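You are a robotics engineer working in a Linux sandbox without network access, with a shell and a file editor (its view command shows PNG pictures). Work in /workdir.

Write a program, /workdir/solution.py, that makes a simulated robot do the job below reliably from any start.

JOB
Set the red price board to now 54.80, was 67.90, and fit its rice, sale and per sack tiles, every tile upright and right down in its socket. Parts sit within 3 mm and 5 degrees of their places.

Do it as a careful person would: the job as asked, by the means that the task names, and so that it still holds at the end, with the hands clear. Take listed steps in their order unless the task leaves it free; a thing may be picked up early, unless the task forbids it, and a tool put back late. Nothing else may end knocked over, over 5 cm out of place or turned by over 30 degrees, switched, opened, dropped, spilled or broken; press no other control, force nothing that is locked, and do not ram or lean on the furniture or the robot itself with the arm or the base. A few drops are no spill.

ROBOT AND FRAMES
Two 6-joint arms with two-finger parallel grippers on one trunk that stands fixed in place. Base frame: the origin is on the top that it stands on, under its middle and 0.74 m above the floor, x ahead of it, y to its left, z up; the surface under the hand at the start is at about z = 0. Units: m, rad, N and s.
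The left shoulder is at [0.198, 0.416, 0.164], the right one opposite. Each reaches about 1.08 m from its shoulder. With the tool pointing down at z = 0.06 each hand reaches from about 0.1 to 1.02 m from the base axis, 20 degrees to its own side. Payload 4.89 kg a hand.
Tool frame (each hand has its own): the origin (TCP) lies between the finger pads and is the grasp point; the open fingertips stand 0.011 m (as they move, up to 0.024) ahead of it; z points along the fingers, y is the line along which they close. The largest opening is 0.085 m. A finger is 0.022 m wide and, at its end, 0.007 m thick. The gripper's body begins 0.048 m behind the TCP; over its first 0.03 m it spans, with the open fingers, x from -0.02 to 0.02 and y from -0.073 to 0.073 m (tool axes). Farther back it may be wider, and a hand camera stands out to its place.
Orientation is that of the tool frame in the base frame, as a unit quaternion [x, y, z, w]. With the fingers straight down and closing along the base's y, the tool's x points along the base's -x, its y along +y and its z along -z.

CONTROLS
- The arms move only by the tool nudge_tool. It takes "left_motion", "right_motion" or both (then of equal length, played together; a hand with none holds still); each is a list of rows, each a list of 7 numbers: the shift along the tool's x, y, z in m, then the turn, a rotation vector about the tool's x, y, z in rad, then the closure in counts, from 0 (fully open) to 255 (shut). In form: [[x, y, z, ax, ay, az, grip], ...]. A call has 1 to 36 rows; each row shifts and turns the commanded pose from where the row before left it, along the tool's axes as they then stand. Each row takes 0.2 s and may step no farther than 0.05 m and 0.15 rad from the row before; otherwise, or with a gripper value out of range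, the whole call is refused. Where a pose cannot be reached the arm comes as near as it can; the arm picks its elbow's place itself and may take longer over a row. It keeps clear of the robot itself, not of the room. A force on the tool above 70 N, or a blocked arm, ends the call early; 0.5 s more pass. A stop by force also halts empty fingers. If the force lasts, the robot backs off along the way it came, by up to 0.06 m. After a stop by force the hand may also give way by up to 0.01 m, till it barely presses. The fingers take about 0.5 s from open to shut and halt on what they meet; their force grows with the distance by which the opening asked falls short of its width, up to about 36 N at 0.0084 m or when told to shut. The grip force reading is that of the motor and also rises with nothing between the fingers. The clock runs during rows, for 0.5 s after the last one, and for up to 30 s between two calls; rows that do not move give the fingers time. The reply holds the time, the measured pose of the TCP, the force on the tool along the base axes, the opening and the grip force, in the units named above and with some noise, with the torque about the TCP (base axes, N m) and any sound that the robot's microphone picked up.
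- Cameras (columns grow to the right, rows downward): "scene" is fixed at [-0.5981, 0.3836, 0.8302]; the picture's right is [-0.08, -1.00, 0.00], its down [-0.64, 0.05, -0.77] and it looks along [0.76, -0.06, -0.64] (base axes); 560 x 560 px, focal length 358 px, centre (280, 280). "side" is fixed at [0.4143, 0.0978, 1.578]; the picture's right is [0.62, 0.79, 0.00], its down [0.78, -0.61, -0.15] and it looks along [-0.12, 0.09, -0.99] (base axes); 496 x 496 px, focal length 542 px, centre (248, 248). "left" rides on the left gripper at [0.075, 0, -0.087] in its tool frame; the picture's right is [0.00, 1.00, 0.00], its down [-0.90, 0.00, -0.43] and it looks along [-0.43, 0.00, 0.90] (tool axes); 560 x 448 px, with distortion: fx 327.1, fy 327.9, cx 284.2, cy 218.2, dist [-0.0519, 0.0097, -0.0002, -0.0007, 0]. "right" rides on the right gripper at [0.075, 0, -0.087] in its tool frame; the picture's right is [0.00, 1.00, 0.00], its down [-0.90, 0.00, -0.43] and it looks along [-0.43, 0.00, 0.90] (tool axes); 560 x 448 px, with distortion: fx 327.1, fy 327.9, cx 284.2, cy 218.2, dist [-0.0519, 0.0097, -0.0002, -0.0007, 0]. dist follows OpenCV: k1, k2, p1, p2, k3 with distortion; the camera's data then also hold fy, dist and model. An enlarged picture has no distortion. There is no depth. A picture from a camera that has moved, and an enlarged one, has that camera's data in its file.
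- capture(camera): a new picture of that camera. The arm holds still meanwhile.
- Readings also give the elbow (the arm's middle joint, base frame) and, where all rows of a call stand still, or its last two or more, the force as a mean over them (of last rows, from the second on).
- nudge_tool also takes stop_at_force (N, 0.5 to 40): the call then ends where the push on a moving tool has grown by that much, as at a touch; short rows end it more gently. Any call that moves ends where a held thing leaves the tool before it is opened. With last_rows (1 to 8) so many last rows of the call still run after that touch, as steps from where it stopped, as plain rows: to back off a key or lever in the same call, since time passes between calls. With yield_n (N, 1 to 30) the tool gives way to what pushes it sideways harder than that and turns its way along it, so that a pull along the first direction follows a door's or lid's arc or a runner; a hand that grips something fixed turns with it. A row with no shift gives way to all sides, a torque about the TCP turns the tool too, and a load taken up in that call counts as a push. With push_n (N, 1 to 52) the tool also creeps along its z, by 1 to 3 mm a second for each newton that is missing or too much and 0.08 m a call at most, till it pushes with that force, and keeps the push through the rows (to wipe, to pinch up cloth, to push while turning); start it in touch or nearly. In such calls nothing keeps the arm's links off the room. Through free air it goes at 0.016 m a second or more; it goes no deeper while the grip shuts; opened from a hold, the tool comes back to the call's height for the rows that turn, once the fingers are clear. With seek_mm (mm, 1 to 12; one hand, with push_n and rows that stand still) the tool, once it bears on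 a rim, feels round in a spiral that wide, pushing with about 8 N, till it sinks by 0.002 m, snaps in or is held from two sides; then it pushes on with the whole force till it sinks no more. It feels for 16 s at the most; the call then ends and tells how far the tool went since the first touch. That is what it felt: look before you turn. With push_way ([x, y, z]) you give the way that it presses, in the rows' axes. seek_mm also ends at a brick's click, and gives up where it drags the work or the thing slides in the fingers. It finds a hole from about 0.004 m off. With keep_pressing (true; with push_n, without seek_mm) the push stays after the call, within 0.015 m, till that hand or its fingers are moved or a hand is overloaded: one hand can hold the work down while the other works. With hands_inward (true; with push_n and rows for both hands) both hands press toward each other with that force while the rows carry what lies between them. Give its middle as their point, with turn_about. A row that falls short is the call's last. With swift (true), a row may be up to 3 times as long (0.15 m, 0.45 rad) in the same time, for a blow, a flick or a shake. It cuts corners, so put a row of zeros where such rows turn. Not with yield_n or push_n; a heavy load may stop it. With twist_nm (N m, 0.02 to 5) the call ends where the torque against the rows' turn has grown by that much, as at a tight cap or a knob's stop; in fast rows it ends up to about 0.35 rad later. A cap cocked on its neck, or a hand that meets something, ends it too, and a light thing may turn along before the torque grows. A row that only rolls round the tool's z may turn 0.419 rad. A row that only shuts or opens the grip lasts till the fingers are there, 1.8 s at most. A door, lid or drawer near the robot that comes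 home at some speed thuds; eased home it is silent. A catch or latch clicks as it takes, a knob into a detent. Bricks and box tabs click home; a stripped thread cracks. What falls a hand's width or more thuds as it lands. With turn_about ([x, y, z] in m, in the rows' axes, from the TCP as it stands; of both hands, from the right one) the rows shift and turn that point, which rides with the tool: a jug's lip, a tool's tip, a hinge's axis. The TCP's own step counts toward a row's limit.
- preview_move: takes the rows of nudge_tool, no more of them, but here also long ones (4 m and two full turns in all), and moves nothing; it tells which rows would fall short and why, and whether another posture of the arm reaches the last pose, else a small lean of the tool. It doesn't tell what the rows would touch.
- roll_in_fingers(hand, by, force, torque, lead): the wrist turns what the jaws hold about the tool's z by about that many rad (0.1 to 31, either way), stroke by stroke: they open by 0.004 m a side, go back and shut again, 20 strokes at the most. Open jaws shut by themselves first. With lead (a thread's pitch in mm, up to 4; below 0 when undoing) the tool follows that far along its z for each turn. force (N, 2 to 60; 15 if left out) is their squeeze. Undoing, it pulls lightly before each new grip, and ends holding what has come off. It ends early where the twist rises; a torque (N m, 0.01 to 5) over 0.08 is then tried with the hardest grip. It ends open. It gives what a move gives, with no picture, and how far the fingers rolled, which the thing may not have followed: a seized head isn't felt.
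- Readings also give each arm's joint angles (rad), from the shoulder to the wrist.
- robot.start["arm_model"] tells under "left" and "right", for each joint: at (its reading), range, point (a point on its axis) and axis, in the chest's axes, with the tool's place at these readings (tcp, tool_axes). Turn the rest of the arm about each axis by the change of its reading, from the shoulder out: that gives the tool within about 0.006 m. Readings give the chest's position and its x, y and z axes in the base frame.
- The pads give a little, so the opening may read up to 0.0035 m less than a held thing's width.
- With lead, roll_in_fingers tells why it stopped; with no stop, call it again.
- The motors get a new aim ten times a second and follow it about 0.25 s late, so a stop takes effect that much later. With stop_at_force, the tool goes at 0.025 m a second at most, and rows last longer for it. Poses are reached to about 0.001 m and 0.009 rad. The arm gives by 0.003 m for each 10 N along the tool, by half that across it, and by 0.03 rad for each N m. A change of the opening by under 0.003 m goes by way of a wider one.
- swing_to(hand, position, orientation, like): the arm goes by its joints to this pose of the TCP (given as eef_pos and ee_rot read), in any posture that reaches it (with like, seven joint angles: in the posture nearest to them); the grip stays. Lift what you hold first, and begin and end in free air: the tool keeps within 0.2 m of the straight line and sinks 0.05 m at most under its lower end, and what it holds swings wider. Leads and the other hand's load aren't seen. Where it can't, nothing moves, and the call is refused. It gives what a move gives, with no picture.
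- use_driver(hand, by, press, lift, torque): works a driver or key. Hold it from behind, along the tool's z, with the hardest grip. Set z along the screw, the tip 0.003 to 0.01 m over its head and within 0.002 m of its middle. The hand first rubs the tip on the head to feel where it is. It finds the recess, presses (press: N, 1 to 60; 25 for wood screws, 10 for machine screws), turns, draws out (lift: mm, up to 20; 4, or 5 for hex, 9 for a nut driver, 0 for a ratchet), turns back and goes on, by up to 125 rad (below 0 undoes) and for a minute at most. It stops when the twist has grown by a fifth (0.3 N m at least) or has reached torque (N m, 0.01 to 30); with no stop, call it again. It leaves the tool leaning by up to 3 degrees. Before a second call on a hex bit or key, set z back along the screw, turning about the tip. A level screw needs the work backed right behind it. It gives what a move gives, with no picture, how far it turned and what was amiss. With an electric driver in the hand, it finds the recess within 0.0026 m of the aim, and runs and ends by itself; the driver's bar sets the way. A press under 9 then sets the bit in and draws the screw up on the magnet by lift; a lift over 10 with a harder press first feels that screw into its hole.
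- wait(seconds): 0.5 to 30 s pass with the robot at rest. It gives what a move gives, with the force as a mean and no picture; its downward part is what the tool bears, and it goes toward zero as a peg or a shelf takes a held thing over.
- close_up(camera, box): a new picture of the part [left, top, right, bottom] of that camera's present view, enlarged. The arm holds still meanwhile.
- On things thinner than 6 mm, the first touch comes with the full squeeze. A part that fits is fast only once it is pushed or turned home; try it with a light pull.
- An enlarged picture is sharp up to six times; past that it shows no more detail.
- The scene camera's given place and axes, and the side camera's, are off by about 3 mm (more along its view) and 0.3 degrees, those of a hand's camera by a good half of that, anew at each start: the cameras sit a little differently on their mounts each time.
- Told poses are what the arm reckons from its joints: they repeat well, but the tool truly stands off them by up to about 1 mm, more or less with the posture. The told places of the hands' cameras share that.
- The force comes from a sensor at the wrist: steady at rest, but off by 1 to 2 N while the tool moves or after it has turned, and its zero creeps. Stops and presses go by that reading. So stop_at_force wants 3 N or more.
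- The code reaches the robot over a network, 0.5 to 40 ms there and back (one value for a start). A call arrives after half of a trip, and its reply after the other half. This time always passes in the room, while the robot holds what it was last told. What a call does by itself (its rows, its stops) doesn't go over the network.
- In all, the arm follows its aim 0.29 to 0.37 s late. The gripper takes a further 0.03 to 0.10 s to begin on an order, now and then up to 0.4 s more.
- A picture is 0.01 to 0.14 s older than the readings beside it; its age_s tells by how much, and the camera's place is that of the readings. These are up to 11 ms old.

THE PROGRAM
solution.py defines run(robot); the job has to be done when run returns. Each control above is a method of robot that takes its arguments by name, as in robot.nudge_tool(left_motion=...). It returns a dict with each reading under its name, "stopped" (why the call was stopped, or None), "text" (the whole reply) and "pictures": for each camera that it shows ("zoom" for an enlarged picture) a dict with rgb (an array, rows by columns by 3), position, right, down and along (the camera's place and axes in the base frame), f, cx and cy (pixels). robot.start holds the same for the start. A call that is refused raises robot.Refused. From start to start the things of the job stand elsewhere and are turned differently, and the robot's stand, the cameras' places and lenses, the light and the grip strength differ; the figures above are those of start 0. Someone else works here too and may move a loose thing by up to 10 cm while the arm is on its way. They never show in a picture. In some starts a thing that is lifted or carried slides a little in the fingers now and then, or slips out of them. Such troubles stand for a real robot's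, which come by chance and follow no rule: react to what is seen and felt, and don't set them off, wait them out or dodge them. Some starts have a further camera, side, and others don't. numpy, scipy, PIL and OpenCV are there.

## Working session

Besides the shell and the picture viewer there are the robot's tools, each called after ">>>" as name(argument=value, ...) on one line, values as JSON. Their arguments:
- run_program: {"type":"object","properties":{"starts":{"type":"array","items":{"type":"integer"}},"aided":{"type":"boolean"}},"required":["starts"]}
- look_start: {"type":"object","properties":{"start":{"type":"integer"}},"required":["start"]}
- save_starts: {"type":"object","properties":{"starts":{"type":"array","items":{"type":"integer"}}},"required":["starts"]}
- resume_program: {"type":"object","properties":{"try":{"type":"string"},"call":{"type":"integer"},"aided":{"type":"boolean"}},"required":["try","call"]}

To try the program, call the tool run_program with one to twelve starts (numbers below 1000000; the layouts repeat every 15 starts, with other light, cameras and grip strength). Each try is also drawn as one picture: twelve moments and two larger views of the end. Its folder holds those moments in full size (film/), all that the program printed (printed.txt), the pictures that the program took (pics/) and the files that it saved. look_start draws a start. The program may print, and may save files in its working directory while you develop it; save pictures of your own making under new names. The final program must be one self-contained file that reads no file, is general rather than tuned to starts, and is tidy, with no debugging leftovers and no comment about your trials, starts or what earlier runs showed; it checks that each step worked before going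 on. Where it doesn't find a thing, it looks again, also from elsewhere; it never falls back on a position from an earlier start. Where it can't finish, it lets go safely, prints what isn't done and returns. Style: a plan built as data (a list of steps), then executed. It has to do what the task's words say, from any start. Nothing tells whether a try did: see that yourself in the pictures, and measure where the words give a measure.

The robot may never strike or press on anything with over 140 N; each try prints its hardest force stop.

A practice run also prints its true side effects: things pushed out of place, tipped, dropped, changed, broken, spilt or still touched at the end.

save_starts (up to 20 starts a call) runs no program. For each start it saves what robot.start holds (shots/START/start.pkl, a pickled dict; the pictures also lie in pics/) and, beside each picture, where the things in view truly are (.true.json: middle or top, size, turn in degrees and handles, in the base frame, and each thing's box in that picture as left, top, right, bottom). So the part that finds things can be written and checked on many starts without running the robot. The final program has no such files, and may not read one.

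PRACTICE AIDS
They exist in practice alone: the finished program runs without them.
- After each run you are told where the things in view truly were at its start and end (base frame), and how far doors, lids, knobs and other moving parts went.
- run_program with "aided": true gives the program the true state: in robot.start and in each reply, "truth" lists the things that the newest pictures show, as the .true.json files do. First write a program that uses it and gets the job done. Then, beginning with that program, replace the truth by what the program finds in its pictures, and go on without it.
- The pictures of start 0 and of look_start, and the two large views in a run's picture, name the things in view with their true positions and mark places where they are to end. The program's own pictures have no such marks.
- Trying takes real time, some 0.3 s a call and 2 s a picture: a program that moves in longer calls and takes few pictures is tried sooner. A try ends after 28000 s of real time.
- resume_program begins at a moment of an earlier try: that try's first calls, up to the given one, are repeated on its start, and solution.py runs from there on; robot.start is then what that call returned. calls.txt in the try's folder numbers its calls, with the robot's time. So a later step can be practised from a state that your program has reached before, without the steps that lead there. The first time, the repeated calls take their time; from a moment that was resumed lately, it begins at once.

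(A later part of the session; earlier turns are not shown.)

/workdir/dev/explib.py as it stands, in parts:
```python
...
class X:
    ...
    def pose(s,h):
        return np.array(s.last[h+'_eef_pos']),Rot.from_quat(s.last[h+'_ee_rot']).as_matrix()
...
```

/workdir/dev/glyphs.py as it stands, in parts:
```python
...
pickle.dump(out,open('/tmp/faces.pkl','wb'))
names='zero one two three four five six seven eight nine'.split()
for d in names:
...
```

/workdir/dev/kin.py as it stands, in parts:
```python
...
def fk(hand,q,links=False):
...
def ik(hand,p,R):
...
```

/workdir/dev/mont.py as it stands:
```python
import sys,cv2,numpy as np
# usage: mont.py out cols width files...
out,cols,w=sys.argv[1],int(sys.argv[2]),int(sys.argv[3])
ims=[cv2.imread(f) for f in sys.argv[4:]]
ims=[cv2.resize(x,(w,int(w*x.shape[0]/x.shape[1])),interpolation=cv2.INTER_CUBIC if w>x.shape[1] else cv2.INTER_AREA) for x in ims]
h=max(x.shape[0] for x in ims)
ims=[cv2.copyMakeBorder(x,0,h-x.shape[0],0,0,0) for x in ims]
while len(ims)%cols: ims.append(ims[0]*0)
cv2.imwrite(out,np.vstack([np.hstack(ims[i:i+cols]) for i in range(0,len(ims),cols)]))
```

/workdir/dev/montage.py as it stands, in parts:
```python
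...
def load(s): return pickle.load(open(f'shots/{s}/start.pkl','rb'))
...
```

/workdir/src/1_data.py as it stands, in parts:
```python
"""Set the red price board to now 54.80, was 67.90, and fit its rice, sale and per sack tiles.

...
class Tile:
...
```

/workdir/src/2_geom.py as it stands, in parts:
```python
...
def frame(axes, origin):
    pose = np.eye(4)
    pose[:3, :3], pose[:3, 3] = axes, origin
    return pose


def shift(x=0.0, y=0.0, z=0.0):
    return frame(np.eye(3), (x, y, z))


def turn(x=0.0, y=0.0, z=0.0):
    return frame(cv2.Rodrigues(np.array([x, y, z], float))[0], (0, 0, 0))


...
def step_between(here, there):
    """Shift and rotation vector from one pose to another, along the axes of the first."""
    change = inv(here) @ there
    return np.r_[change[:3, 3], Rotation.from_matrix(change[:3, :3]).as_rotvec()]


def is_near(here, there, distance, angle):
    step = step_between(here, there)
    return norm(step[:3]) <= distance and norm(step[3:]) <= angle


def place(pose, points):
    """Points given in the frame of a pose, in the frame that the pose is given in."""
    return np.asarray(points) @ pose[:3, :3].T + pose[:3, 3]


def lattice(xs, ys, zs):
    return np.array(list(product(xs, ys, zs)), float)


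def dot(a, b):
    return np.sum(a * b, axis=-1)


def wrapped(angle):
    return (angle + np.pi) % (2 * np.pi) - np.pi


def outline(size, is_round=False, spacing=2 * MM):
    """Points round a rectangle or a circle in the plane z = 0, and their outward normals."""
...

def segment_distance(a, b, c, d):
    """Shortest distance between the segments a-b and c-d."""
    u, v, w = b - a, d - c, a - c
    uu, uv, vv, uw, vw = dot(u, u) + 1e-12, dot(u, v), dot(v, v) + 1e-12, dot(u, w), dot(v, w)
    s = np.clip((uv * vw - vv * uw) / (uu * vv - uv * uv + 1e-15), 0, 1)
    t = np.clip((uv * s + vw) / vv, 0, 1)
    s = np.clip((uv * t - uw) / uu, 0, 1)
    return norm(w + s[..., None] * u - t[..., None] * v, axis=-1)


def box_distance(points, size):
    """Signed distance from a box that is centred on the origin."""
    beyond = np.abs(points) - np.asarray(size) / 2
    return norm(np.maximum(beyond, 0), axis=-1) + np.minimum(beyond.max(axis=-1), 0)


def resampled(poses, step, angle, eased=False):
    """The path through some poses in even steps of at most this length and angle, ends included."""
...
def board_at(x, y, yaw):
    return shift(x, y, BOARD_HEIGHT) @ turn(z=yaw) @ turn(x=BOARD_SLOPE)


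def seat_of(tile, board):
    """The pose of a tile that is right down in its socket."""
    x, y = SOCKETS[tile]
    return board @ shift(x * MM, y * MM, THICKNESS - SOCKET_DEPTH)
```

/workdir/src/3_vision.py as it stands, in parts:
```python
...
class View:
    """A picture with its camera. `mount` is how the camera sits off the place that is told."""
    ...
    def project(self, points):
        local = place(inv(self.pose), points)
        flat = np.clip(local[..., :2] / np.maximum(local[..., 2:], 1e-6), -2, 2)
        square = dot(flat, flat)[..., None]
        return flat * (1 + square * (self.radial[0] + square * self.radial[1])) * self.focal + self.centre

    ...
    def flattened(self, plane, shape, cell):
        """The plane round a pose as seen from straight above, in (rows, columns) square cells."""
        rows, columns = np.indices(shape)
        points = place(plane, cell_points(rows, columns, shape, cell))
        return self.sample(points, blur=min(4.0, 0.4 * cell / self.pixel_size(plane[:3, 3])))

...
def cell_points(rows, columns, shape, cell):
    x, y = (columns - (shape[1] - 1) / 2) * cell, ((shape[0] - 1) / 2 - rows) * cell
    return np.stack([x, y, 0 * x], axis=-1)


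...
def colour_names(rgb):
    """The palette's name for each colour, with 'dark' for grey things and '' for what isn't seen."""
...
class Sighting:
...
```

```bash
cd /workdir && python - <<'EOF'
import pickle,sys
sys.path.insert(0,'dev')
from kin import *
L=pickle.load(open('dev/layouts.pkl','rb'))
for n in ('stand post','clamp knob','small one tile','small two tile','large six tile','large three tile','long tongue','short tongue','price board'):
    print(n,{(tuple(d[n]['centre']),tuple(d[n]['size']),d[n]['yaw'],tuple(d[n]['foot_top_z'])) for d in L.values() if n in d})
for p in ([.4,-.6,.35],[.42,-.66,.35]):
  for q in ik('right',np.array(p),np.diag([-1,1,-1.])):
    if q[4]>0: print(q.round(2),fk('right',q,True)[2].round(3).tolist())
EOF
python dev/mont.py view/a.png 5 320 shots/{1,2,3,4,5,6,7,8,9,10,11,12,13,14,15}/pics/000_scene.png
```

```text
stand post {((0.455, -0.211, 0.009), (0.024, 0.018, 0.253), -180.0, (0.0, 0.018))}
clamp knob {((0.22, 0.01, 0.014), (0.031, 0.031, 0.028), -90.0, (0.0, 0.028)), ((0.22, -0.09, 0.014), (0.031, 0.031, 0.028), -90.0, (0.0, 0.028))}
small one tile {((0.275, 0.2, 0.009), (0.028, 0.04, 0.018), -98.0, (0.0, 0.018))}
small two tile {((0.275, 0.055, 0.009), (0.028, 0.04, 0.018), -65.0, (0.0, 0.018)), ((0.275, 0.155, 0.009), (0.028, 0.04, 0.018), -65.0, (0.0, 0.018))}
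large six tile {((0.21, 0.695, 0.009), (0.04, 0.056, 0.019), -102.0, (0.0, 0.019)), ((0.21, 0.795, 0.009), (0.04, 0.056, 0.019), -102.0, (0.0, 0.019))}
large three tile {((0.21, 0.88, 0.009), (0.04, 0.056, 0.019), -100.0, (0.0, 0.019)), ((0.21, 0.78, 0.009), (0.04, 0.056, 0.019), -100.0, (0.0, 0.019))}
long tongue {((0.37, -0.045, 0.006), (0.052, 0.012, 0.181), -90.0, (0.0, 0.012)), ((0.37, 0.055, 0.006), (0.052, 0.012, 0.181), -90.0, (0.0, 0.012))}
short tongue {((0.365, -0.03, 0.006), (0.044, 0.012, 0.131), -90.0, (0.0, 0.012)), ((0.365, -0.13, 0.006), (0.044, 0.012, 0.131), -90.0, (0.0, 0.012))}
price board {((0.292, 0.4, 0.047), (0.28, 0.201, 0.094), -90.0, (0.0, 0.094))}
[-0.84 -0.31  1.82  1.51  1.57 -0.84] [[0.06, -0.42, 0.164], [0.163, -0.328, 0.164], [0.076, -0.231, 0.568], [-0.022, -0.318, 0.568], [0.239, -0.61, 0.592], [0.333, -0.525, 0.592], [0.4, -0.6, 0.592], [0.4, -0.6, 0.35]]
[-0.9  -0.19  1.73  1.54  1.57 -0.9 ] [[0.06, -0.42, 0.164], [0.168, -0.335, 0.164], [0.119, -0.271, 0.581], [0.016, -0.352, 0.581], [0.258, -0.66, 0.592], [0.358, -0.581, 0.592], [0.42, -0.66, 0.592], [0.42, -0.66, 0.35]]
[ 2.87 -1.46  1.23 -0.23  1.57  2.87] [[0.06, -0.42, 0.164], [0.023, -0.553, 0.164], [0.43, -0.667, 0.21], [0.465, -0.541, 0.21], [0.551, -0.565, 0.592], [0.516, -0.687, 0.592], [0.42, -0.66, 0.592], [0.42, -0.66, 0.35]]
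```

View /workdir/view/a.png

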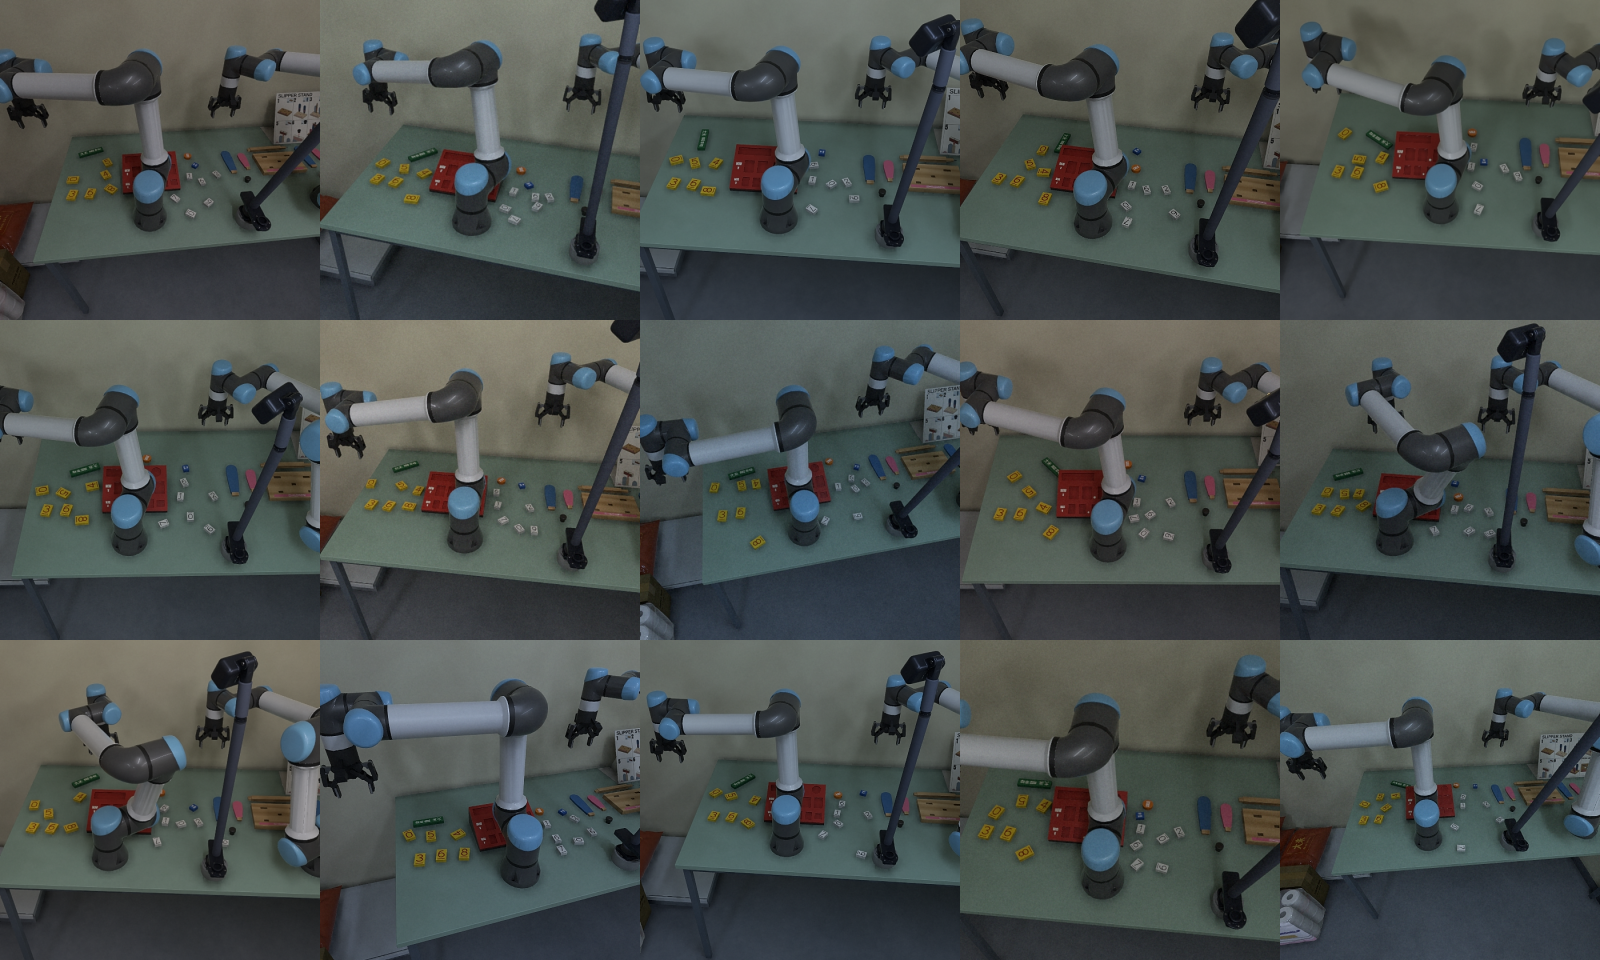

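```bash
cd /workdir && python - <<'EOF'
import re
s=open('src/2_geom.py').read()
a=s.index('def segment_distance');b=s.index('def box_distance')
s=s[:a]+'''def segment_distance(points, begin, end):
    away, span = points - begin, np.subtract(end, begin)
    return norm(away - np.clip(dot(away, span) / dot(span, span), 0, 1)[..., None] * span, axis=-1)


'''+s[b:]
open('src/2_geom.py','w').write(s)
EOF
cat > src/4_plan.py <<'EOF'


# ---------------------------------------------------------------------------------------------------
# The left arm's reach and the room it has
# ---------------------------------------------------------------------------------------------------

UP = np.array([0.0, 0.0, 1.0])
DOWNWARD = turn(x=np.pi)
CAMERA = shift(0.075, 0, -0.087) @ turn(y=-25.5 * DEG) @ turn(z=90 * DEG)
SHOULDER = np.array([0.06, 0.42, 0.164])
UPPER_ARM, FOREARM, WRIST_OFFSET, WRIST_LINK, HAND_LENGTH = 0.425, 0.392, 0.134, 0.1, 0.242
JOINTS_LOW = np.array([-2.92, -1.60, 0.25, -1.10, 0.30, -3.01])
JOINTS_HIGH = np.array([2.92, 1.90, 2.83, 4.70, 2.84, 3.01])
FULL_GAP = 85 * MM
FINGER_WIDTH, FINGER_THICKNESS = 22 * MM, 8 * MM
CLUTTER_HEIGHT = 30 * MM

# The right arm's resting place and side of the table, and capsules (end, end, radius) round the left
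# arm's foot, the camera mast and the resting right arm.
RIGHT_REST = shift(0.42, -0.64, 0.35) @ turn(y=np.pi)
RIGHT_SIDE = -0.25
FIXTURES = (
    ((0.06, 0.42, 0.0), (0.06, 0.42, 0.016), 0.090), ((0.06, 0.42, 0.064), (0.06, 0.42, 0.176), 0.072),
    ((0.0, 0.0, 0.0), (0.0, 0.0, 0.03), 0.052), ((0.04, 0.0, 0.06), (-0.07, 0.0, 0.12), 0.028),
    ((0.0, 0.0, 0.1), (-0.16, 0.0, 0.8), 0.018), ((0.17, -0.33, 0.16), (0.10, -0.26, 0.58), 0.07),
)
SELF_CLEARANCE = 24 * MM


def fingertip(gap):
    """How far the fingertips stand ahead of the tool's origin."""
    return np.interp(gap / MM, (0, 18, 35, 48, 58, 72, 85), (23.7, 24, 22.9, 20.9, 19.1, 15.5, 10.6)) * MM


def finger_points(gaps):
    """Points on both fingers in the tool's frame, for each gap."""
    points = lattice(np.linspace(-0.5, 0.5, 4) * FINGER_WIDTH, (0, FINGER_THICKNESS), (0, -8 * MM, -20 * MM))
    points = points + np.c_[0 * gaps, gaps / 2, fingertip(gaps)][:, None]
    return np.concatenate([points, points * [1, -1, 1]], axis=1)


def carried(poses, points):
    """Where points that ride with the tool are, for each of its poses."""
    return points @ poses[:, :3, :3].transpose(0, 2, 1) + poses[:, None, :3, 3]


class Postures:
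    """The left arm at a number of tool poses: balls that cover it, and whether it can stand so."""

    def __init__(self, poses, gaps):
        across, along, origin = (poses[:, :3, column] for column in (0, 2, 3))
        hand = origin - HAND_LENGTH * along
        x, y, _ = (hand - SHOULDER).T
        offset = WRIST_OFFSET / np.maximum(np.hypot(x, y), WRIST_OFFSET)
        heading = np.arctan2(y, x) + np.arcsin(offset)
        ahead = np.c_[np.cos(heading), np.sin(heading), 0 * heading]
        side = np.cross(ahead, UP)
        link = np.cross(side, along)
        link /= norm(link, axis=1, keepdims=True) + 1e-9
        wrist = hand - WRIST_LINK * link - WRIST_OFFSET * side
        out, up = dot(wrist - SHOULDER, ahead), wrist[:, 2] - SHOULDER[2]
        bend = np.arccos(np.clip(
            (out ** 2 + up ** 2 - UPPER_ARM ** 2 - FOREARM ** 2) / (2 * UPPER_ARM * FOREARM), -1, 1))
        lean = np.arctan2(out, up) - np.arctan2(FOREARM * np.sin(bend), UPPER_ARM + FOREARM * np.cos(bend))
        elbow = SHOULDER + UPPER_ARM * (np.sin(lean)[:, None] * ahead + np.cos(lean)[:, None] * UP)
        pitch = lean + bend + np.arctan2(link[:, 2], dot(link, ahead))
        self.angles = np.c_[wrapped(-heading), lean, bend, wrapped(pitch - 1.8) + 1.8,
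                            np.arccos(np.clip(dot(along, side), -1, 1)),
                            np.arctan2(dot(across, np.cross(along, link)), -dot(across, link))]

        def tool(x, y, z):
            return origin + x * across + np.reshape(y, (-1, 1)) * poses[:, :3, 1] + z * along

        parts = (
            (wrist - 0.021 * side, hand - WRIST_LINK * link, 0.042, 6),
            (hand - WRIST_LINK * link, hand + 0.01 * link, 0.042, 5),
            (tool(0, 0, -0.261), tool(0, 0, -0.19), 0.040, 4),
            (tool(0, 0, -0.17), tool(0, 0, -0.10), 0.045, 4),
            (tool(0, -0.048, -0.08), tool(0, 0.048, -0.08), 0.021, 5),
            (tool(0, 0.052, -0.07), tool(0, gaps / 2 + 0.016, -0.025), 0.015, 4),
            (tool(0, -0.052, -0.07), tool(0, -gaps / 2 - 0.016, -0.025), 0.015, 4),
            (tool(-0.045, 0, -0.12), tool(0.081, 0, -0.1), 0.017, 2),
            (elbow, wrist, 0.054, 12),
        )
        self.balls = np.concatenate([np.linspace(a, b, count, axis=1) for a, b, _, count in parts], axis=1)
        self.radii = np.concatenate([[radius] * count for _, _, radius, count in parts])
        self.possible = (offset < 0.9) & np.all((self.angles > JOINTS_LOW) & (self.angles < JOINTS_HIGH), 1)
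        side, elbow = side[:, None], elbow[:, None]
        upper_arm = ((SHOULDER + 0.038 * side, SHOULDER + 0.156 * side, 0.067),
                     (SHOULDER + 0.138 * side, elbow + 0.138 * side, 0.056),
                     (elbow + 0.027 * side, elbow + 0.157 * side, 0.065))
        for capsules, balls in ((FIXTURES, slice(None)), (upper_arm, slice(-parts[-1][3]))):
            for begin, end, radius in capsules:
                space = segment_distance(self.balls[:, balls], begin, end) - radius - self.radii[balls]
                self.possible &= space.min(axis=1) > SELF_CLEARANCE


def tile_points(kind):
    """Points on the edges of a tile, in its frame."""
    rim = outline(kind.size, kind.is_round, spacing=15 * MM)[0]
    return np.vstack([rim, rim - THICKNESS * UP])


def tile_distance(points, kind, pose):
    local = place(shift(z=THICKNESS / 2) @ inv(pose), points)
    if kind.is_round:
        local = np.stack([norm(local[..., :2], axis=-1), 0 * local[..., 1], local[..., 2]], axis=-1)
    return box_distance(local, (*kind.size, THICKNESS))


class Room:
    """What has been seen: the board, the tiles, the bare table and its far edge, where a wall stands."""
    PLANE, SHAPE, CELL = shift(0.35, 0.4), (320, 220), 5 * MM

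    def __init__(self):
        self.board = None
        self.sightings = []
        self.cells = place(self.PLANE, cell_points(*np.indices(self.SHAPE), self.SHAPE, self.CELL))
        self.bare = np.zeros(self.SHAPE, bool)
        self.far_edge = 0.55

    def note_table(self, view):
        self.bare |= ndimage.binary_opening(
            colour_names(view.flattened(self.PLANE, self.SHAPE, self.CELL)) == "table", iterations=2)

    def note(self, sighting):
        """Take in a sighting, in place of what was believed to lie there."""
        self.forget(sighting.pose)
        self.sightings.append(sighting)

    def forget(self, pose):
        self.sightings = [one for one in self.sightings if norm((one.pose - pose)[:3, 3]) > 15 * MM]

    def best_sighting(self, tile):
        return max((one for one in self.sightings if one.tile == tile), key=lambda one: one.match, default=None)

    def distance(self, points):
        """How far each point is from the board and from the tiles."""
        distance = np.full(points.shape[:-1], np.inf)
        low = points[..., 2] < 0.22
        if low.any() and self.board is not None:
            near = points[low]
            distance[low] = np.min(
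                [box_distance(place(shift(z=0.05) @ inv(self.board), near), (*BOARD_SIZE, 0.1))]
                + [tile_distance(near, one.tile.kind, one.pose) for one in self.sightings], axis=0)
        return distance

    def allows(self, poses, gaps, margin, load=None, floor=2 * MM):
        """For each tool pose: can the arm stand there, with fingers and load a margin clear of things?"""
        poses = np.reshape(poses, (-1, 4, 4))
        gaps = np.broadcast_to(gaps, len(poses))
        arm = Postures(poses, gaps)
        x, y, z = arm.balls.transpose(2, 0, 1)
        fine = arm.possible & np.all((x + arm.radii < self.far_edge) & (y - arm.radii > RIGHT_SIDE)
                                     & (z - arm.radii > 10 * MM), axis=1)
        points = carried(poses[fine], finger_points(gaps[fine]))
        if load is not None:
            points = np.concatenate([points, carried(poses[fine], load)], axis=1)
        space = np.min([self.distance(points) - margin, points[..., 2] - floor]
                       + [segment_distance(points, a, b) - radius - 15 * MM for a, b, radius in FIXTURES], 0)
        body = self.distance(arm.balls[fine]) - arm.radii - margin
        fine[fine] = np.all(space > 0, axis=1) & np.all(body > 2 * MM, axis=1)
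        return fine

    def free_spots(self, kind, near):
        """Places on the bare table with room for a tile and the fingers, the nearest first."""
        needed = norm(kind.size) / 2 + 20 * MM
        spots = self.cells[::6, ::6][ndimage.distance_transform_edt(self.bare)[::6, ::6] * self.CELL > needed]
        spots = spots[self.distance(spots + THICKNESS * UP) > needed]
        return spots[np.argsort(norm(spots - near, axis=1))]


# ---------------------------------------------------------------------------------------------------
# Choosing routes, looks and grips
# ---------------------------------------------------------------------------------------------------

def sweep(start, goal, extra_turns, ring):
    """Poses from start to goal round the arm's foot, spinning about the vertical, by way of a ring."""
    ends = np.array([start[:3, 3], goal[:3, 3]]) - SHOULDER
    time = np.linspace(0, 1, 33)
    bulge = np.minimum(1, 4 * np.minimum(time, 1 - time)) if ring else 0
    progress = np.clip(1.5 * time - 0.25, 0, 1) if ring else time
    radius, azimuth, height = (np.interp(progress, (0, 1), pair) for pair in (
        norm(ends[:, :2], axis=1), np.arctan2(ends[:, 1], ends[:, 0]), ends[:, 2]))
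    radius += bulge * (ring - radius)
    change = goal @ inv(start)
    spin = np.arctan2(change[1, 0] - change[0, 1], change[0, 0] + change[1, 1])
    spin -= np.copysign(2 * np.pi, spin) * extra_turns
    tilt = step_between(start, turn(z=-spin) @ goal)[3:]
    path = np.array([turn(z=share * spin) @ start @ turn(*share * tilt) for share in progress])
    path[:, :3, 3] = SHOULDER + np.c_[radius * np.cos(azimuth), radius * np.sin(azimuth), height]
    return path


def route(room, start, goal, gap, load=None):
    """A path between two poses that stays low but clear of everything, or None."""
    def is_clear(path):
        return room.allows(resampled(path, 12 * MM, 4 * DEG)[1:], gap, 5 * MM, load).all()

    if is_near(start, goal, 30 * MM, 20 * DEG) and is_clear([start, goal]):
        return [start, goal]
    for ring, lowest, extra_turns in product((0, 0.33, 0.43), (0, 0.15), (0, 1, -1)):
        path = sweep(start, goal, extra_turns, ring)
        if np.abs(np.diff(Postures(path, gap).angles, axis=0)).max() > 2:
            continue
        lifts, blocked = np.full(len(path), lowest, float), np.ones(len(path), bool)
        while blocked.any() and lifts.max() < lowest + 0.2:
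            trial = [shift(z=lift) @ pose for lift, pose in zip(lifts[blocked], path[blocked])]
            blocked[blocked] = ~room.allows(trial, gap, 25 * MM, load, floor=CLUTTER_HEIGHT + 15 * MM)
            lifts[blocked] += 15 * MM
        lifts = np.max(lifts - 0.8 * norm(path[:, None, :3, 3] - path[:, :3, 3], axis=-1), axis=1)
        path = [start, *(shift(z=lift) @ pose for lift, pose in zip(lifts, path)), goal]
        if not blocked.any() and is_clear(path):
            return path
    return None


def viewpoints(room, point, distance, gap, start, yaws=range(0, 360, 30)):
    """Tool poses from which the camera looks down on a point, the handiest first."""
    bearing = np.array([-np.sin(18 * DEG), 0, np.cos(18 * DEG)])
    choices = np.array(list(product((18, 3, 33), yaws))) * DEG
    poses = np.array([shift(*point) @ turn(z=yaw) @ DOWNWARD @ turn(y=lean)
                      @ shift(*-CAMERA[:3, 3] - distance * bearing) for lean, yaw in choices])
    effort = np.abs(Postures(poses, gap).angles - Postures(start[None], gap).angles).max(axis=1)
    order = np.argsort(effort + 5 * np.abs(choices[:, 0] - 18 * DEG))
    return poses[order][room.allows(poses[order], gap, 25 * MM)]


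@dataclass(frozen=True, eq=False)
class Grip:
    """The tool's pose in the frame of a tile, the tile's width there and the gap to come in with."""
    hold: np.ndarray
    width: float
    opening: float


@lru_cache(maxsize=None)
def grips(kind, leans, bite):
    """Ways to take a tile by its sides with the fingers' lowest corner `bite` below its face."""
    found = []
    angles = range(0, 360, 15 if kind.is_round else 90)
    for offset, slack, lean, angle in product((0, -0.2, 0.2), (5 * MM, 3 * MM), leans, angles):
        width, length = kind.size if angle % 180 else kind.size[::-1]
        if width < FULL_GAP - 2 * slack and not (kind.is_round and offset):
            slant = np.sin(lean * DEG) * FINGER_WIDTH / 2
            tips = turn(z=angle * DEG) @ DOWNWARD @ shift(slant + offset * length, 0, bite - abs(slant))
            found.append(Grip(tips @ turn(y=lean * DEG) @ shift(z=-fingertip(width)), width, width + 2 * slack))
    return found


LOOK_HEIGHT = 60 * MM
RELEASE_SLACK = 5 * MM


def usable(room, pose, candidates):
    """Those grips with which a tile can be taken up from a pose or laid down at it."""
    if not candidates:
        return []
    tools = pose @ np.array([grip.hold for grip in candidates])
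    gaps = np.array([grip.opening for grip in candidates])
    fine = room.allows(tools, gaps, 1 * MM)
    for height in (LOOK_HEIGHT / 2, LOOK_HEIGHT):
        fine[fine] = room.allows(shift(z=height) @ tools[fine], gaps[fine], height / 10)
    return [grip for grip, good in zip(candidates, fine) if good]


def beside_socket(tile, board):
    """Where a tile is held so that the camera sees it together with its socket."""
    return seat_of(tile, board) @ shift(0, 1.15 * tile.kind.size[1] + 5 * MM, 34 * MM)


def can_seat(room, tile, holds, widths):
    """For each hold: can the tile be brought to its socket, put in and let go?"""
    seat, holds, widths = seat_of(tile, room.board), np.array(holds), np.array(widths)
    return (room.allows(seat @ shift(z=4 * MM) @ holds, widths + RELEASE_SLACK, 1 * MM)
            & room.allows(seat @ shift(z=34 * MM) @ holds, widths, 6 * MM)
            & room.allows(beside_socket(tile, room.board) @ holds, widths, 6 * MM))


def seating_grips(room, tile):
    candidates = grips(tile.kind, (0, 10, -10) if tile.kind == LONG else (20, 10, 28, 35, 0, 42), 8 * MM)
    fine = can_seat(room, tile, [grip.hold for grip in candidates], [grip.width for grip in candidates])
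    return [grip for grip, good in zip(candidates, fine) if good]


def carrying_grips(kind):
    return grips(kind, (0, 15, -15, 30, -30, 42, -42), 12 * MM)


def stopovers(room, tile, near, arriving):
    """Poses on the table that suit one of the arriving grips and also a grip for seating the tile."""
    leaving = seating_grips(room, tile)[:8]
    for spot in islice(room.free_spots(tile.kind, near), 25):
        poses = [shift(*spot[:2], THICKNESS) @ turn(z=yaw * DEG) for yaw in range(0, 360, 20)]
        onward = np.array([bool(usable(room, pose, leaving)) for pose in poses])
        for index in np.nonzero(onward & np.roll(onward, 1) & np.roll(onward, -1))[0]:
            for grip in usable(room, poses[index], arriving)[:1]:
                yield grip, poses[index]
EOF
cat > dev/tp1.py <<'EOF'
import pickle,time,glob,sys
exec(''.join(open(f).read() for f in sorted(glob.glob('src/[1234]_*.py'))))
np.set_printoptions(linewidth=200,suppress=True,precision=3)
L=pickle.load(open('dev/layouts.pkl','rb'))
W='zero one two three four five six seven eight nine'.split()
def tile_of(n):
    w=n.split()
    if w[0] in('large','small'): return Tile(LARGE if w[0]=='large' else SMALL,str(W.index(w[1])))
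    return {'rice':Tile(LONG,'rice'),'per':Tile(BLUE,'per sack'),'round':Tile(ROUND,'sale')}[w[0]]
def make(k):
    dy=0.1 if k in (2,3,4,5,7,9,14) else 0
    room=Room();room.board=board_at(.2916,.4+dy,-np.pi/2);room.far_edge=.68
    T={n:(t['centre'],t['yaw']) for n,t in L[k].items() if 'tile' in n}
    for n,c,y in (('large three tile',[.21,.78+dy],-100),('large six tile',[.21,.695+dy],-102),('small one tile',[.275,.2+dy],-98),('small two tile',[.275,.055+dy],-65)): T[n]=(c,y)
    for n,(c,y) in T.items(): room.note(Sighting(tile_of(n),shift(*c[:2],THICKNESS)@turn(z=y*DEG),1))
    x,y,_=room.cells.transpose(2,0,1)
    room.bare=(x>-.11)&(x<.68)&(y<.88+dy)&(y>-.18+dy)&(np.hypot(x-.06,y-.42)>.09)&(np.hypot(x,y)>.06)&~((x>.2)&(x<.47)&(y<-.015+dy))
    return room
def desc(g):
    R=g.hold[:3,:3];return round(np.degrees(np.arctan2(R[0,1],-R[1,1])))%360,round(np.degrees(np.arcsin(R[2,0]))),round((g.opening-g.width)*500)
if __name__=='__main__':
  for k in range(15):
    room=make(k);cur=shift(.35,.5,.3)@turn(y=np.pi);out=[];t0=time.time()
    def go(goal,gap,load=None):
        global cur
        r=route(room,cur,goal,gap,load);cur=goal
        return 'NOROUTE' if r is None else f"{len(resampled(r,.045,.13))}^{max(p[2,3] for p in r)*100:.0f}"
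    for tile in SOCKETS:
        s=room.best_sighting(tile);sg=seating_grips(room,tile);u=usable(room,s.pose,sg);o=[tile.mark]
        if not sg: o.append('NOSEAT')
        if not u:
            c=usable(room,s.pose,carrying_grips(tile.kind));room.forget(s.pose)
            st=next(stopovers(room,tile,s.pose[:3,3],c[:12]),None)
            if st is None: out.append(f'{tile.mark} STUCK {len(c)} {s.pose[:2,3]}');continue
            g,p=st;o+=['T',desc(g),go(shift(z=LOOK_HEIGHT)@s.pose@g.hold,g.opening),go(shift(z=LOOK_HEIGHT)@p@g.hold,g.width,place(inv(g.hold),tile_points(tile.kind)))]
            s=Sighting(tile,p,1);room.note(s);u=usable(room,p,sg)
        g=u[0];o+=[desc(g),go(shift(z=LOOK_HEIGHT)@s.pose@g.hold,g.opening)];room.forget(s.pose)
        o+=[go(beside_socket(tile,room.board)@g.hold,g.width,place(inv(g.hold),tile_points(tile.kind)))]
        room.note(Sighting(tile,seat_of(tile,room.board),1));cur=seat_of(tile,room.board)@shift(z=.05)@g.hold
        out.append(' '.join(map(str,o)).replace(', ',','))
    print(k,round(time.time()-t0,1),' | '.join(out))
EOF
python dev/tp1.py
```

```text
0 1.6 5 (270,20,5) 8^30 8^17 | 4 (270,20,5) 15^15 16^17 | 8 (270,20,5) 20^14 20^17 | 0 (180,20,5) 22^15 34^17 | 6 (270,42,5) 12^14 10^16 | 7 T (270,30,5) 15^11 11^9 (270,42,5) 3^9 25^13 | 9 T (0,0,5) 22^13 27^9 (270,42,5) 15^9 12^14 | 0 (180,42,5) 8^11 9^12 | rice (0,0,5) 12^16 29^17 | sale (0,20,5) 30^17 29^17 | per sack (180,28,5) 39^16 15^13
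1 1.4 5 (270,20,5) 7^30 7^17 | 4 (270,20,5) 6^14 7^16 | 8 (180,35,5) 21^13 33^15 | 0 (180,20,5) 37^16 38^17 | 6 (270,42,5) 16^13 10^15 | 7 T (180,42,5) 9^11 14^9 (270,42,5) 14^9 9^13 | 9 (270,42,5) 10^12 10^13 | 0 (270,42,5) 20^14 21^20 | rice (0,0,5) 17^15 9^17 | sale (0,20,5) 15^16 14^17 | per sack (180,28,5) 20^15 9^13
2 1.3 5 (0,20,5) 16^30 7^15 | 4 (270,20,5) 19^13 8^15 | 8 (270,20,5) 15^13 15^15 | 0 (270,20,5) 23^15 23^17 | 6 (270,20,5) 6^13 11^15 | 7 (270,28,5) 17^12 17^14 | 9 (270,42,5) 11^13 9^14 | 0 T (180,42,5) 6^11 15^9 (270,42,5) 14^9 7^13 | rice (0,0,5) 12^15 20^17 | sale (0,20,5) 12^16 11^17 | per sack STUCK 136 [0.335 0.248]
3 1.1 5 (0,20,5) 17^30 8^15 | 4 (270,20,5) 16^14 7^16 | 8 (270,20,5) 14^13 14^15 | 0 (270,20,5) 18^15 18^17 | 6 (270,20,5) 12^14 13^16 | 7 (0,42,5) 10^12 19^13 | 9 (270,42,5) 26^13 14^15 | 0 (270,42,5) 9^13 9^14 | rice (0,0,5) 14^15 13^17 | sale (210,10,5) 10^16 30^17 | per sack STUCK 122 [0.458 0.266]
4 1.3 5 (0,20,5) 18^30 7^15 | 4 (270,20,5) 25^13 14^15 | 8 (270,20,5) 6^13 8^15 | 0 (270,20,5) 10^16 11^17 | 6 (270,20,5) 5^13 11^15 | 7 (0,42,5) 17^12 28^13 | 9 (270,42,5) 13^13 12^14 | 0 T (180,42,5) 8^11 12^9 (270,42,5) 14^9 7^13 | rice (0,0,5) 11^15 15^17 | sale (195,20,5) 19^16 9^17 | per sack STUCK 136 [0.499 0.312]
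5 1.4 5 (0,20,5) 25^30 13^15 | 4 (0,35,5) 6^13 7^15 | 8 T (0,0,5) 11^13 22^8 (270,20,5) 14^9 14^15 | 0 (270,20,5) 13^15 14^17 | 6 (270,20,5) 6^15 10^16 | 7 (0,42,5) 17^12 29^14 | 9 (270,42,5) 14^14 12^15 | 0 (270,42,5) 18^12 18^13 | rice (180,0,5) 11^16 23^17 | sale (0,20,5) 28^16 5^17 | per sack STUCK 96 [0.305 0.245]
6 3.8 5 (270,20,5) 34^30 34^17 | 4 (270,20,5) 16^14 17^16 | 8 T (90,30,5) 15^13 16^9 (180,35,5) 14^9 25^15 | 0 (180,20,5) 39^16 40^17 | 6 T (0,0,5) 28^13 24^9 (270,42,5) 15^9 22^16 | 7 T (90,30,5) 11^11 12^9 (270,42,5) NOROUTE 25^13 | 9 T (270,0,5) 20^12 19^9 (270,42,5) 7^9 10^14 | 0 T (0,0,5) 14^12 13^9 (180,42,5) 26^9 14^12 | rice (0,0,5) 12^16 23^17 | sale (0,20,5) 11^16 11^17 | per sack (180,28,5) 37^17 13^15
7 1.6 5 (0,20,5) 20^30 8^16 | 4 (0,35,5) 6^14 7^16 | 8 (270,20,5) 6^13 13^15 | 0 (270,20,5) 14^15 16^17 | 6 T (0,0,5) 14^14 34^13 (0,28,5) 5^9 34^16 | 7 (270,28,5) 20^12 9^14 | 9 (270,42,5) 13^13 11^14 | 0 T (180,42,5) 10^12 15^9 (270,42,5) 14^9 12^13 | rice (0,0,5) 19^15 9^17 | sale (0,20,5) 19^17 19^17 | per sack STUCK 168 [0.437 0.193]
8 3.2 5 (270,20,5) 8^30 7^16 | 4 (270,20,3) 27^14 27^17 | 8 (270,20,5) 18^13 18^15 | 0 (180,20,5) 14^15 24^17 | 6 (270,42,5) 12^13 11^16 | 7 STUCK 0 [0.089 0.314] | 9 T (0,0,5) 11^12 7^9 (270,42,5) 15^9 10^13 | 0 (270,42,5) 23^13 23^14 | rice (0,0,5) 16^15 7^17 | sale (0,20,5) 22^17 22^17 | per sack (180,28,5) 18^16 10^13
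9 1.7 5 (0,20,5) 9^30 20^15 | 4 (270,20,5) 6^13 11^15 | 8 (270,20,5) 21^13 21^15 | 0 (270,20,5) 20^15 20^17 | 6 (270,20,5) 9^13 11^15 | 7 T (90,30,5) 12^12 10^9 (0,42,5) 14^9 27^13 | 9 T (180,15,5) 16^12 21^9 (270,42,5) 14^9 12^14 | 0 T (0,42,5) 19^11 13^9 (270,42,5) 14^9 19^13 | rice (0,0,5) 11^15 10^17 | sale (0,20,5) 14^17 13^17 | per sack STUCK 128 [0.412 0.274]
10 1.3 5 (270,20,5) 28^30 28^17 | 4 (270,20,5) 6^14 7^16 | 8 (270,20,5) 7^13 8^15 | 0 (180,20,5) 14^15 14^17 | 6 (270,42,5) 12^13 11^15 | 7 T (180,42,5) 10^11 12^9 (270,42,5) 14^9 9^13 | 9 (270,42,5) 12^13 11^14 | 0 (180,42,5) 8^11 20^12 | rice (0,0,5) 15^16 22^17 | sale (150,20,5) 26^16 7^17 | per sack (180,28,5) 6^16 8^16
11 1.8 5 (270,20,5) 9^30 8^16 | 4 (270,20,5) 7^15 8^17 | 8 T (90,15,5) 18^13 22^9 (270,28,5) 26^9 22^16 | 0 (180,20,5) 15^15 26^17 | 6 (270,42,5) 12^14 10^16 | 7 T (180,-15,5) 17^19 6^9 (270,42,5) 43^20 19^13 | 9 T (90,0,5) 15^13 41^9 (270,42,5) 31^9 14^14 | 0 (180,42,5) 22^13 11^13 | rice (0,0,5) 30^16 8^17 | sale (0,20,5) 38^16 38^17 | per sack (180,28,5) 20^16 9^13
12 1.3 5 (270,20,5) 8^30 8^16 | 4 (270,20,5) 17^14 18^16 | 8 (270,20,5) 6^13 9^15 | 0 (180,20,5) 16^15 28^17 | 6 (270,42,5) 14^13 9^14 | 7 (270,42,5) 8^11 8^13 | 9 T (0,0,5) 14^13 16^9 (270,42,5) 15^9 12^14 | 0 (270,42,5) 16^12 16^13 | rice (0,0,5) 15^15 26^17 | sale (0,20,5) 40^17 39^17 | per sack (180,28,5) 12^15 17^13
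13 1.3 5 (270,20,5) 10^30 10^16 | 4 (270,20,5) 24^14 24^17 | 8 (270,20,5) 9^13 10^15 | 0 (180,20,5) 33^15 45^17 | 6 (270,42,5) 14^13 10^16 | 7 (270,42,5) 7^11 7^13 | 9 T (270,-15,5) 17^12 17^9 (270,42,5) 9^9 10^13 | 0 (270,42,5) 20^12 20^13 | rice (0,0,5) 13^15 19^17 | sale (0,20,5) 23^16 23^17 | per sack (180,28,5) 8^16 24^13
14 1.3 5 (0,20,5) 14^30 26^16 | 4 (0,35,5) 7^14 7^16 | 8 (270,20,5) 8^13 19^15 | 0 (270,20,5) 12^15 14^17 | 6 (270,20,5) 9^13 9^14 | 7 (270,42,5) 10^12 9^14 | 9 (270,42,5) 16^12 16^14 | 0 T (0,0,5) 21^13 15^9 (270,42,5) 15^9 19^14 | rice (0,0,5) 14^16 26^17 | sale (195,20,5) 14^16 13^17 | per sack STUCK 56 [0.338 0.307]
```

```bash
cd /workdir && cat > dev/tp2.py <<'EOF'
exec(open('dev/tp1.py').read().split("if __name__")[0])
names=sum([[n]*c for n,c in (('w1',6),('w2',5),('w3',4),('gb',4),('kn',5),('f1',4),('f2',4),('box',1),('cam',1),('fo',12))],[])
def why(pose,gap):
    a=Postures(pose[None],np.array([gap]));q=a.angles[0];h=-q[0];side=np.array([np.sin(h),-np.cos(h),0]);elbow=a.balls[0,-12]
    caps=dict(zip('foot base mf mb mast right'.split(),FIXTURES));caps.update(sh=(SHOULDER+.038*side,SHOULDER+.156*side,.067),up=(SHOULDER+.138*side,elbow+.138*side,.056),el=(elbow+.027*side,elbow+.157*side,.065))
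    o=[]
    for n,(b,e,r) in caps.items():
        d=segment_distance(a.balls[0],b,e)-r-a.radii
        if n in('sh','up','el'): d=d[:-12]
        if d.min()<.024:o.append(f'{n}-{names[d.argmin()]}:{d.min()*1e3:.0f}')
    o+=[f'q{i+1}={q[i]:.2f}' for i in range(6) if not JOINTS_LOW[i]<q[i]<JOINTS_HIGH[i]]
    return ','.join(o) or ('ok' if a.possible[0] else 'off')
if __name__=='__main__':
  for k,ts in ((2,(10,7,6)),(0,(4,5,6,7))):
    room=make(k)
    for i in ts:
        t=list(SOCKETS)[i];print(k,t)
        for g in grips(t.kind,(20,28,35,42,48),8*MM)[:20]:
            if desc(g)[0]==270: print('  ',desc(g),why(seat_of(t,room.board)@g.hold,g.width+.005),'|',why(seat_of(t,room.board)@shift(z=.034)@g.hold,g.width),'|',why(beside_socket(t,room.board)@g.hold,g.width))
  res=pickle.load(open('runs/004_start3/res.pkl','rb'));print(res[0])
  for r in res:
    if r[0]=='left' and r[2]==270 and r[3]>=20 and r[1] in ('sack','s0','s9','s7'): print(r[1:4],r[-1][-90:])
EOF
python dev/tp2.py | cut -c1-220
```

```text
2 blue 'per sack' tile
   (270, 20, 5) base-cam:-5,sh-cam:-51,up-gb:-10 | base-cam:-14,sh-kn:-55,up-kn:-36 | base-cam:20,sh-cam:-10,up-cam:18
   (270, 28, 5) base-cam:10,sh-cam:-23,up-cam:12 | base-cam:3,sh-cam:-23,up-kn:6 | sh-cam:17
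   (270, 35, 5) sh-cam:-2 | base-cam:19,sh-cam:-1 | ok
   (270, 42, 5) sh-cam:19 | sh-cam:18 | ok
   (270, 48, 5) ok | ok | ok
2 small '0' tile
   (270, 20, 5) base-cam:-10,sh-kn:-39,up-kn:-24 | base-cam:-20,mast-fo:-20,sh-kn:-69,up-kn:-55 | sh-cam:15
   (270, 28, 5) base-cam:6,sh-cam:-10,up-kn:17 | base-cam:-1,sh-kn:-15,up-kn:-4 | ok
   (270, 35, 5) base-cam:21,sh-cam:9 | base-cam:15,sh-cam:9 | ok
   (270, 42, 5) ok | ok | ok
   (270, 48, 5) ok | ok | ok
2 small '9' tile
   (270, 20, 5) base-fo:0,mast-fo:-22,sh-kn:-26,up-kn:-14 | base-cam:0,mast-fo:-36,sh-kn:-51,up-kn:-39 | ok
   (270, 28, 5) base-fo:16,sh-kn:14 | base-cam:15,sh-kn:-4,up-kn:7 | ok
   (270, 35, 5) ok | sh-kn:23 | ok
   (270, 42, 5) ok | ok | ok
   (270, 48, 5) ok | ok | ok
0 small '6' tile
   (270, 20, 5) base-fo:0,mast-fo:-22,sh-kn:-27,up-kn:-15 | base-cam:-1,mast-fo:-39,sh-kn:-52,up-kn:-40 | ok
   (270, 28, 5) base-fo:16,sh-kn:13,up-kn:24 | base-cam:14,sh-kn:-5,up-kn:6 | ok
   (270, 35, 5) ok | sh-kn:23 | ok
   (270, 42, 5) ok | ok | ok
   (270, 48, 5) ok | ok | ok
0 small '7' tile
   (270, 20, 5) base-cam:-10,sh-kn:-39,up-kn:-24 | base-cam:-20,mast-fo:-15,sh-kn:-70,up-kn:-55 | sh-cam:14
   (270, 28, 5) base-cam:6,sh-cam:-11,up-kn:17 | base-cam:-2,sh-kn:-15,up-kn:-4 | ok
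   (270, 35, 5) base-cam:21,sh-cam:9 | base-cam:15,sh-cam:9 | ok
   (270, 42, 5) ok | ok | ok
   (270, 48, 5) ok | ok | ok
0 small '9' tile
   (270, 20, 5) base-cam:-1,sh-cam:-51,up-cam:-8 | base-cam:-9,sh-cam:-51,up-kn:-27 | sh-cam:6
   (270, 28, 5) base-cam:14,sh-cam:-24,up-cam:8 | base-cam:7,sh-cam:-23,up-cam:11 | ok
   (270, 35, 5) sh-cam:-2 | base-cam:23,sh-cam:-2 | ok
   (270, 42, 5) sh-cam:18 | sh-cam:18 | ok
   (270, 48, 5) ok | ok | ok
0 small '0' tile
   (270, 20, 5) base-fo:2,sh-cam:-39,up-cam:-19 | base-cam:21,sh-cam:-43,up-cam:-20 | sh-cam:15
   (270, 28, 5) sh-cam:-16,up-cam:2 | sh-cam:-17,up-cam:1 | ok
   (270, 35, 5) sh-cam:4,up-cam:20 | sh-cam:4,up-cam:20 | ok
   (270, 42, 5) sh-cam:24 | sh-cam:23 | ok
   (270, 48, 5) ok | ok | ok
('left', 'rice', 0, -40, array([0.351, 0.54 , 0.108]), array([[ 0.22 , -0.94 ,  0.262],
       [-0.766,  0.   ,  0.643],
       [-0.604, -0.342, -0.72 ]]), [array([-0.469, -0.092,  2.854,  3.392,  2.043,  1.074]), array([-0.469, -0.087,  2.338, -0.261, -2.043, -2.068])], "left hand would fall short: row 1 (row 1: the arm would meet the rob
('s0', 270, 20) every row is in reach
('s0', 270, 30) every row is in reach
('s0', 270, 40) every row is in reach
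('sack', 270, 20) e from here; it does with the tool turned by [-0.367, 0.367, 0.0] rad about the base axes)
('sack', 270, 30) from here; it does with the tool turned by [-0.175, 0.192, 0.035] rad about the base axes)
('sack', 270, 40) every row is in reach
```

```bash
cd /workdir && sed -i 's/(20, 10, 28, 35, 0, 42), 8 \* MM/(20, 10, 28, 35, 0, 42, 48, 54), 8 * MM/' src/4_plan.py && cat > src/5_act.py <<'EOF'


# ---------------------------------------------------------------------------------------------------
# Moving the left hand
# ---------------------------------------------------------------------------------------------------

ROWS_PER_CALL = 36


class Setback(Exception):
    """Something didn't go as planned."""


def measured_pose(reply, side):
    return frame(Rotation.from_quat(reply[side + "_ee_rot"]).as_matrix(), reply[side + "_eef_pos"])


def rows_along(path, gap):
    closure = float(np.clip(255 * (1 - gap / FULL_GAP), 0, 255))
    return [[*step_between(here, there).tolist(), closure] for here, there in zip(path, path[1:])]


class Hand:
    """The left hand, its camera and the tile that it holds."""

    def __init__(self, robot, room):
        self.robot, self.room = robot, room
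        self.aim = self.pose = measured_pose(robot.start, "left")
        self.gap = self.asked_gap = robot.start["left_finger_gap"]
        self.mount, self.balance = np.eye(4), np.ones(3)
        self.finder = View(robot.start["pictures"]["left"], self.mount, self.balance)
        self.tile = self.grip = None

    def follow(self, path, **options):
        """Run along a path that begins at the present aim; returns why it was stopped, or None."""
        for first in range(0, len(path) - 1, ROWS_PER_CALL):
            part = path[first:first + ROWS_PER_CALL + 1]
            reply = self.robot.nudge_tool(left_motion=rows_along(part, self.asked_gap), **options)
            self.pose, self.gap = measured_pose(reply, "left"), reply["left_finger_gap"]
            # The arm settles within half a millimetre of its aim; a stop moves the aim to the arm.
            here, lag = self.pose[:3, 3], Rotation.from_matrix(part[-1][:3, :3] @ self.pose[:3, :3].T)
            self.aim = turn(*np.clip(lag.as_rotvec(), -0.005, 0.005)) @ self.pose
            self.aim[:3, 3] = np.clip(part[-1][:3, 3], here - 0.6 * MM, here + 0.6 * MM)
            if self.tile and self.gap < self.grip.width - 6 * MM:
                tile, self.tile = self.tile, None
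                raise Setback(f"the {tile} is not in the fingers")
            if reply["stopped"]:
                return reply["stopped"]
        return None

    def move(self, *poses, step=45 * MM):
        """Go through free air by way of some poses."""
        stopped = self.follow([*resampled([self.aim, *poses], step, 0.13, eased=True), poses[-1]])
        if stopped or not is_near(self.pose, poses[-1], 8 * MM, 3 * DEG):
            raise Setback(stopped or "the arm fell short")
        if not is_near(self.aim, poses[-1], 0.6 * MM, 0.4 * DEG):
            self.follow([self.aim, poses[-1], poses[-1]])

    def travel(self, goals, gap=None):
        """Go to the first of the goals that a clear route leads to."""
        self.asked_gap = gap or self.asked_gap
        load = place(inv(self.grip.hold), tile_points(self.tile.kind)) if self.tile else None
        for goal in goals:
            path = route(self.room, self.aim, goal, gap or self.gap, load)
            if path:
                return self.move(*path[1:])
        raise Setback("there is no clear route")

    def lower(self, goal, step, force):
        """Creep to a pose; returns whether something was touched on the way."""
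        return bool(self.follow(resampled([self.aim, goal], step, 0.02), stop_at_force=force))

    def set_gap(self, gap):
        self.asked_gap = gap
        self.follow([self.aim] * 4)

    def let_go(self, way_out):
        self.tile = None
        self.set_gap(self.grip.width + RELEASE_SLACK)
        self.move(shift(*way_out) @ self.aim, step=15 * MM)

    def picture(self, points=None):
        """The camera's whole view, or an enlarged picture of the part of it round some points."""
        if points is None:
            return View(self.robot.capture(camera="left")["pictures"]["left"], self.mount, self.balance)
        self.finder.pose = self.pose @ CAMERA
        pixels = self.finder.project(points)
        size = np.array(self.finder.rgb.shape[1::-1])
        low = np.clip(pixels.min(axis=0), 0, size - 100)
        reply = self.robot.close_up(camera="left", box=np.r_[low, np.clip(pixels.max(axis=0), low + 100, size)].tolist())
        return View(reply["pictures"]["zoom"], self.mount, self.balance)

    def face(self, point, distance, **options):
        """Bring the camera to look down on a point from about this distance."""
        self.travel(pose for scale in (1, 1.3, 1.7) for pose in
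                    viewpoints(self.room, point, scale * distance, self.gap, self.aim, **options)[:4])


# ---------------------------------------------------------------------------------------------------
# The steps of the job
# ---------------------------------------------------------------------------------------------------

TABLE_FACES = shift(z=THICKNESS)
SURVEY_POINTS = [SHOULDER * [1, 1, 0] + place(turn(z=azimuth * DEG), (radius, 0, 0))
                 for azimuth, radius in ((80, 0.3), (42, 0.38), (0, 0.33), (-38, 0.38), (-80, 0.26))]


def surroundings(pose, radius):
    return place(pose, outline((2 * radius, 2 * radius), is_round=True, spacing=radius / 3)[0])


class Job:
    def __init__(self, robot):
        self.robot, self.room = robot, Room()
        self.hand = Hand(robot, self.room)
        self.overview = []

    def rest_right_arm(self):
        here = measured_pose(self.robot.wait(seconds=0.5), "right")
        path = resampled([here, RIGHT_REST], 45 * MM, 0.13, eased=True)[:ROWS_PER_CALL + 1]
        reply = self.robot.nudge_tool(right_motion=rows_along(path, FULL_GAP))
        if not is_near(measured_pose(reply, "right"), RIGHT_REST, 20 * MM, 10 * DEG):
            raise Setback("the right arm didn't get to its resting place")

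    def survey(self):
        self.overview = []
        for point in SURVEY_POINTS:
            self.hand.face(point, 0.38)
            self.overview.append(self.hand.picture())
EOF
cat > dev/x1.py <<'EOF'

import pickle
def run(robot):
    job=Job(robot);h=job.hand;room=job.room;room.far_edge=0.62
    job.rest_right_arm();job.survey()
    T={t['name']:t for t in robot.start['truth']}
    t=T.get('small seven tile')
    if t and abs(t['centre'][0]-.089)<.002:
        P=shift(*t['centre'][:2],THICKNESS)@turn(z=t['yaw']*DEG);res=[]
        for angle in (0,90,180,270):
          for lean in (0,15,-15,30,-30,45,-45):
            for off in (0,-.008,.008,-.014,.014):
                w=SMALL.size[0] if angle%180 else SMALL.size[1];sl=np.sin(lean*DEG)*.011
                tool=P@turn(z=angle*DEG)@DOWNWARD@shift(sl+off,0,.012-abs(sl))@turn(y=lean*DEG)@shift(z=-fingertip(w))
                out=shift(.02,-.07,.05)@tool
                if not room.allows(out,w+.01,.005)[0]: continue
                try:
                    if off==0: h.travel([out],w+.008)
                except Setback as e: print(angle,lean,e);break
                if not is_near(h.aim,out,.03,.1): continue
                a=robot.preview_move(left_motion=rows_along([h.aim,tool],w+.008))['text'];b=robot.preview_move(left_motion=rows_along([h.aim,shift(z=.06)@tool],w+.008))['text']
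                res.append((angle,lean,off,w,tool,a,b))
        pickle.dump(res,open('res.pkl','wb'))
EOF
cat src/*.py dev/x1.py > solution.py
```

```text
(no output)
```

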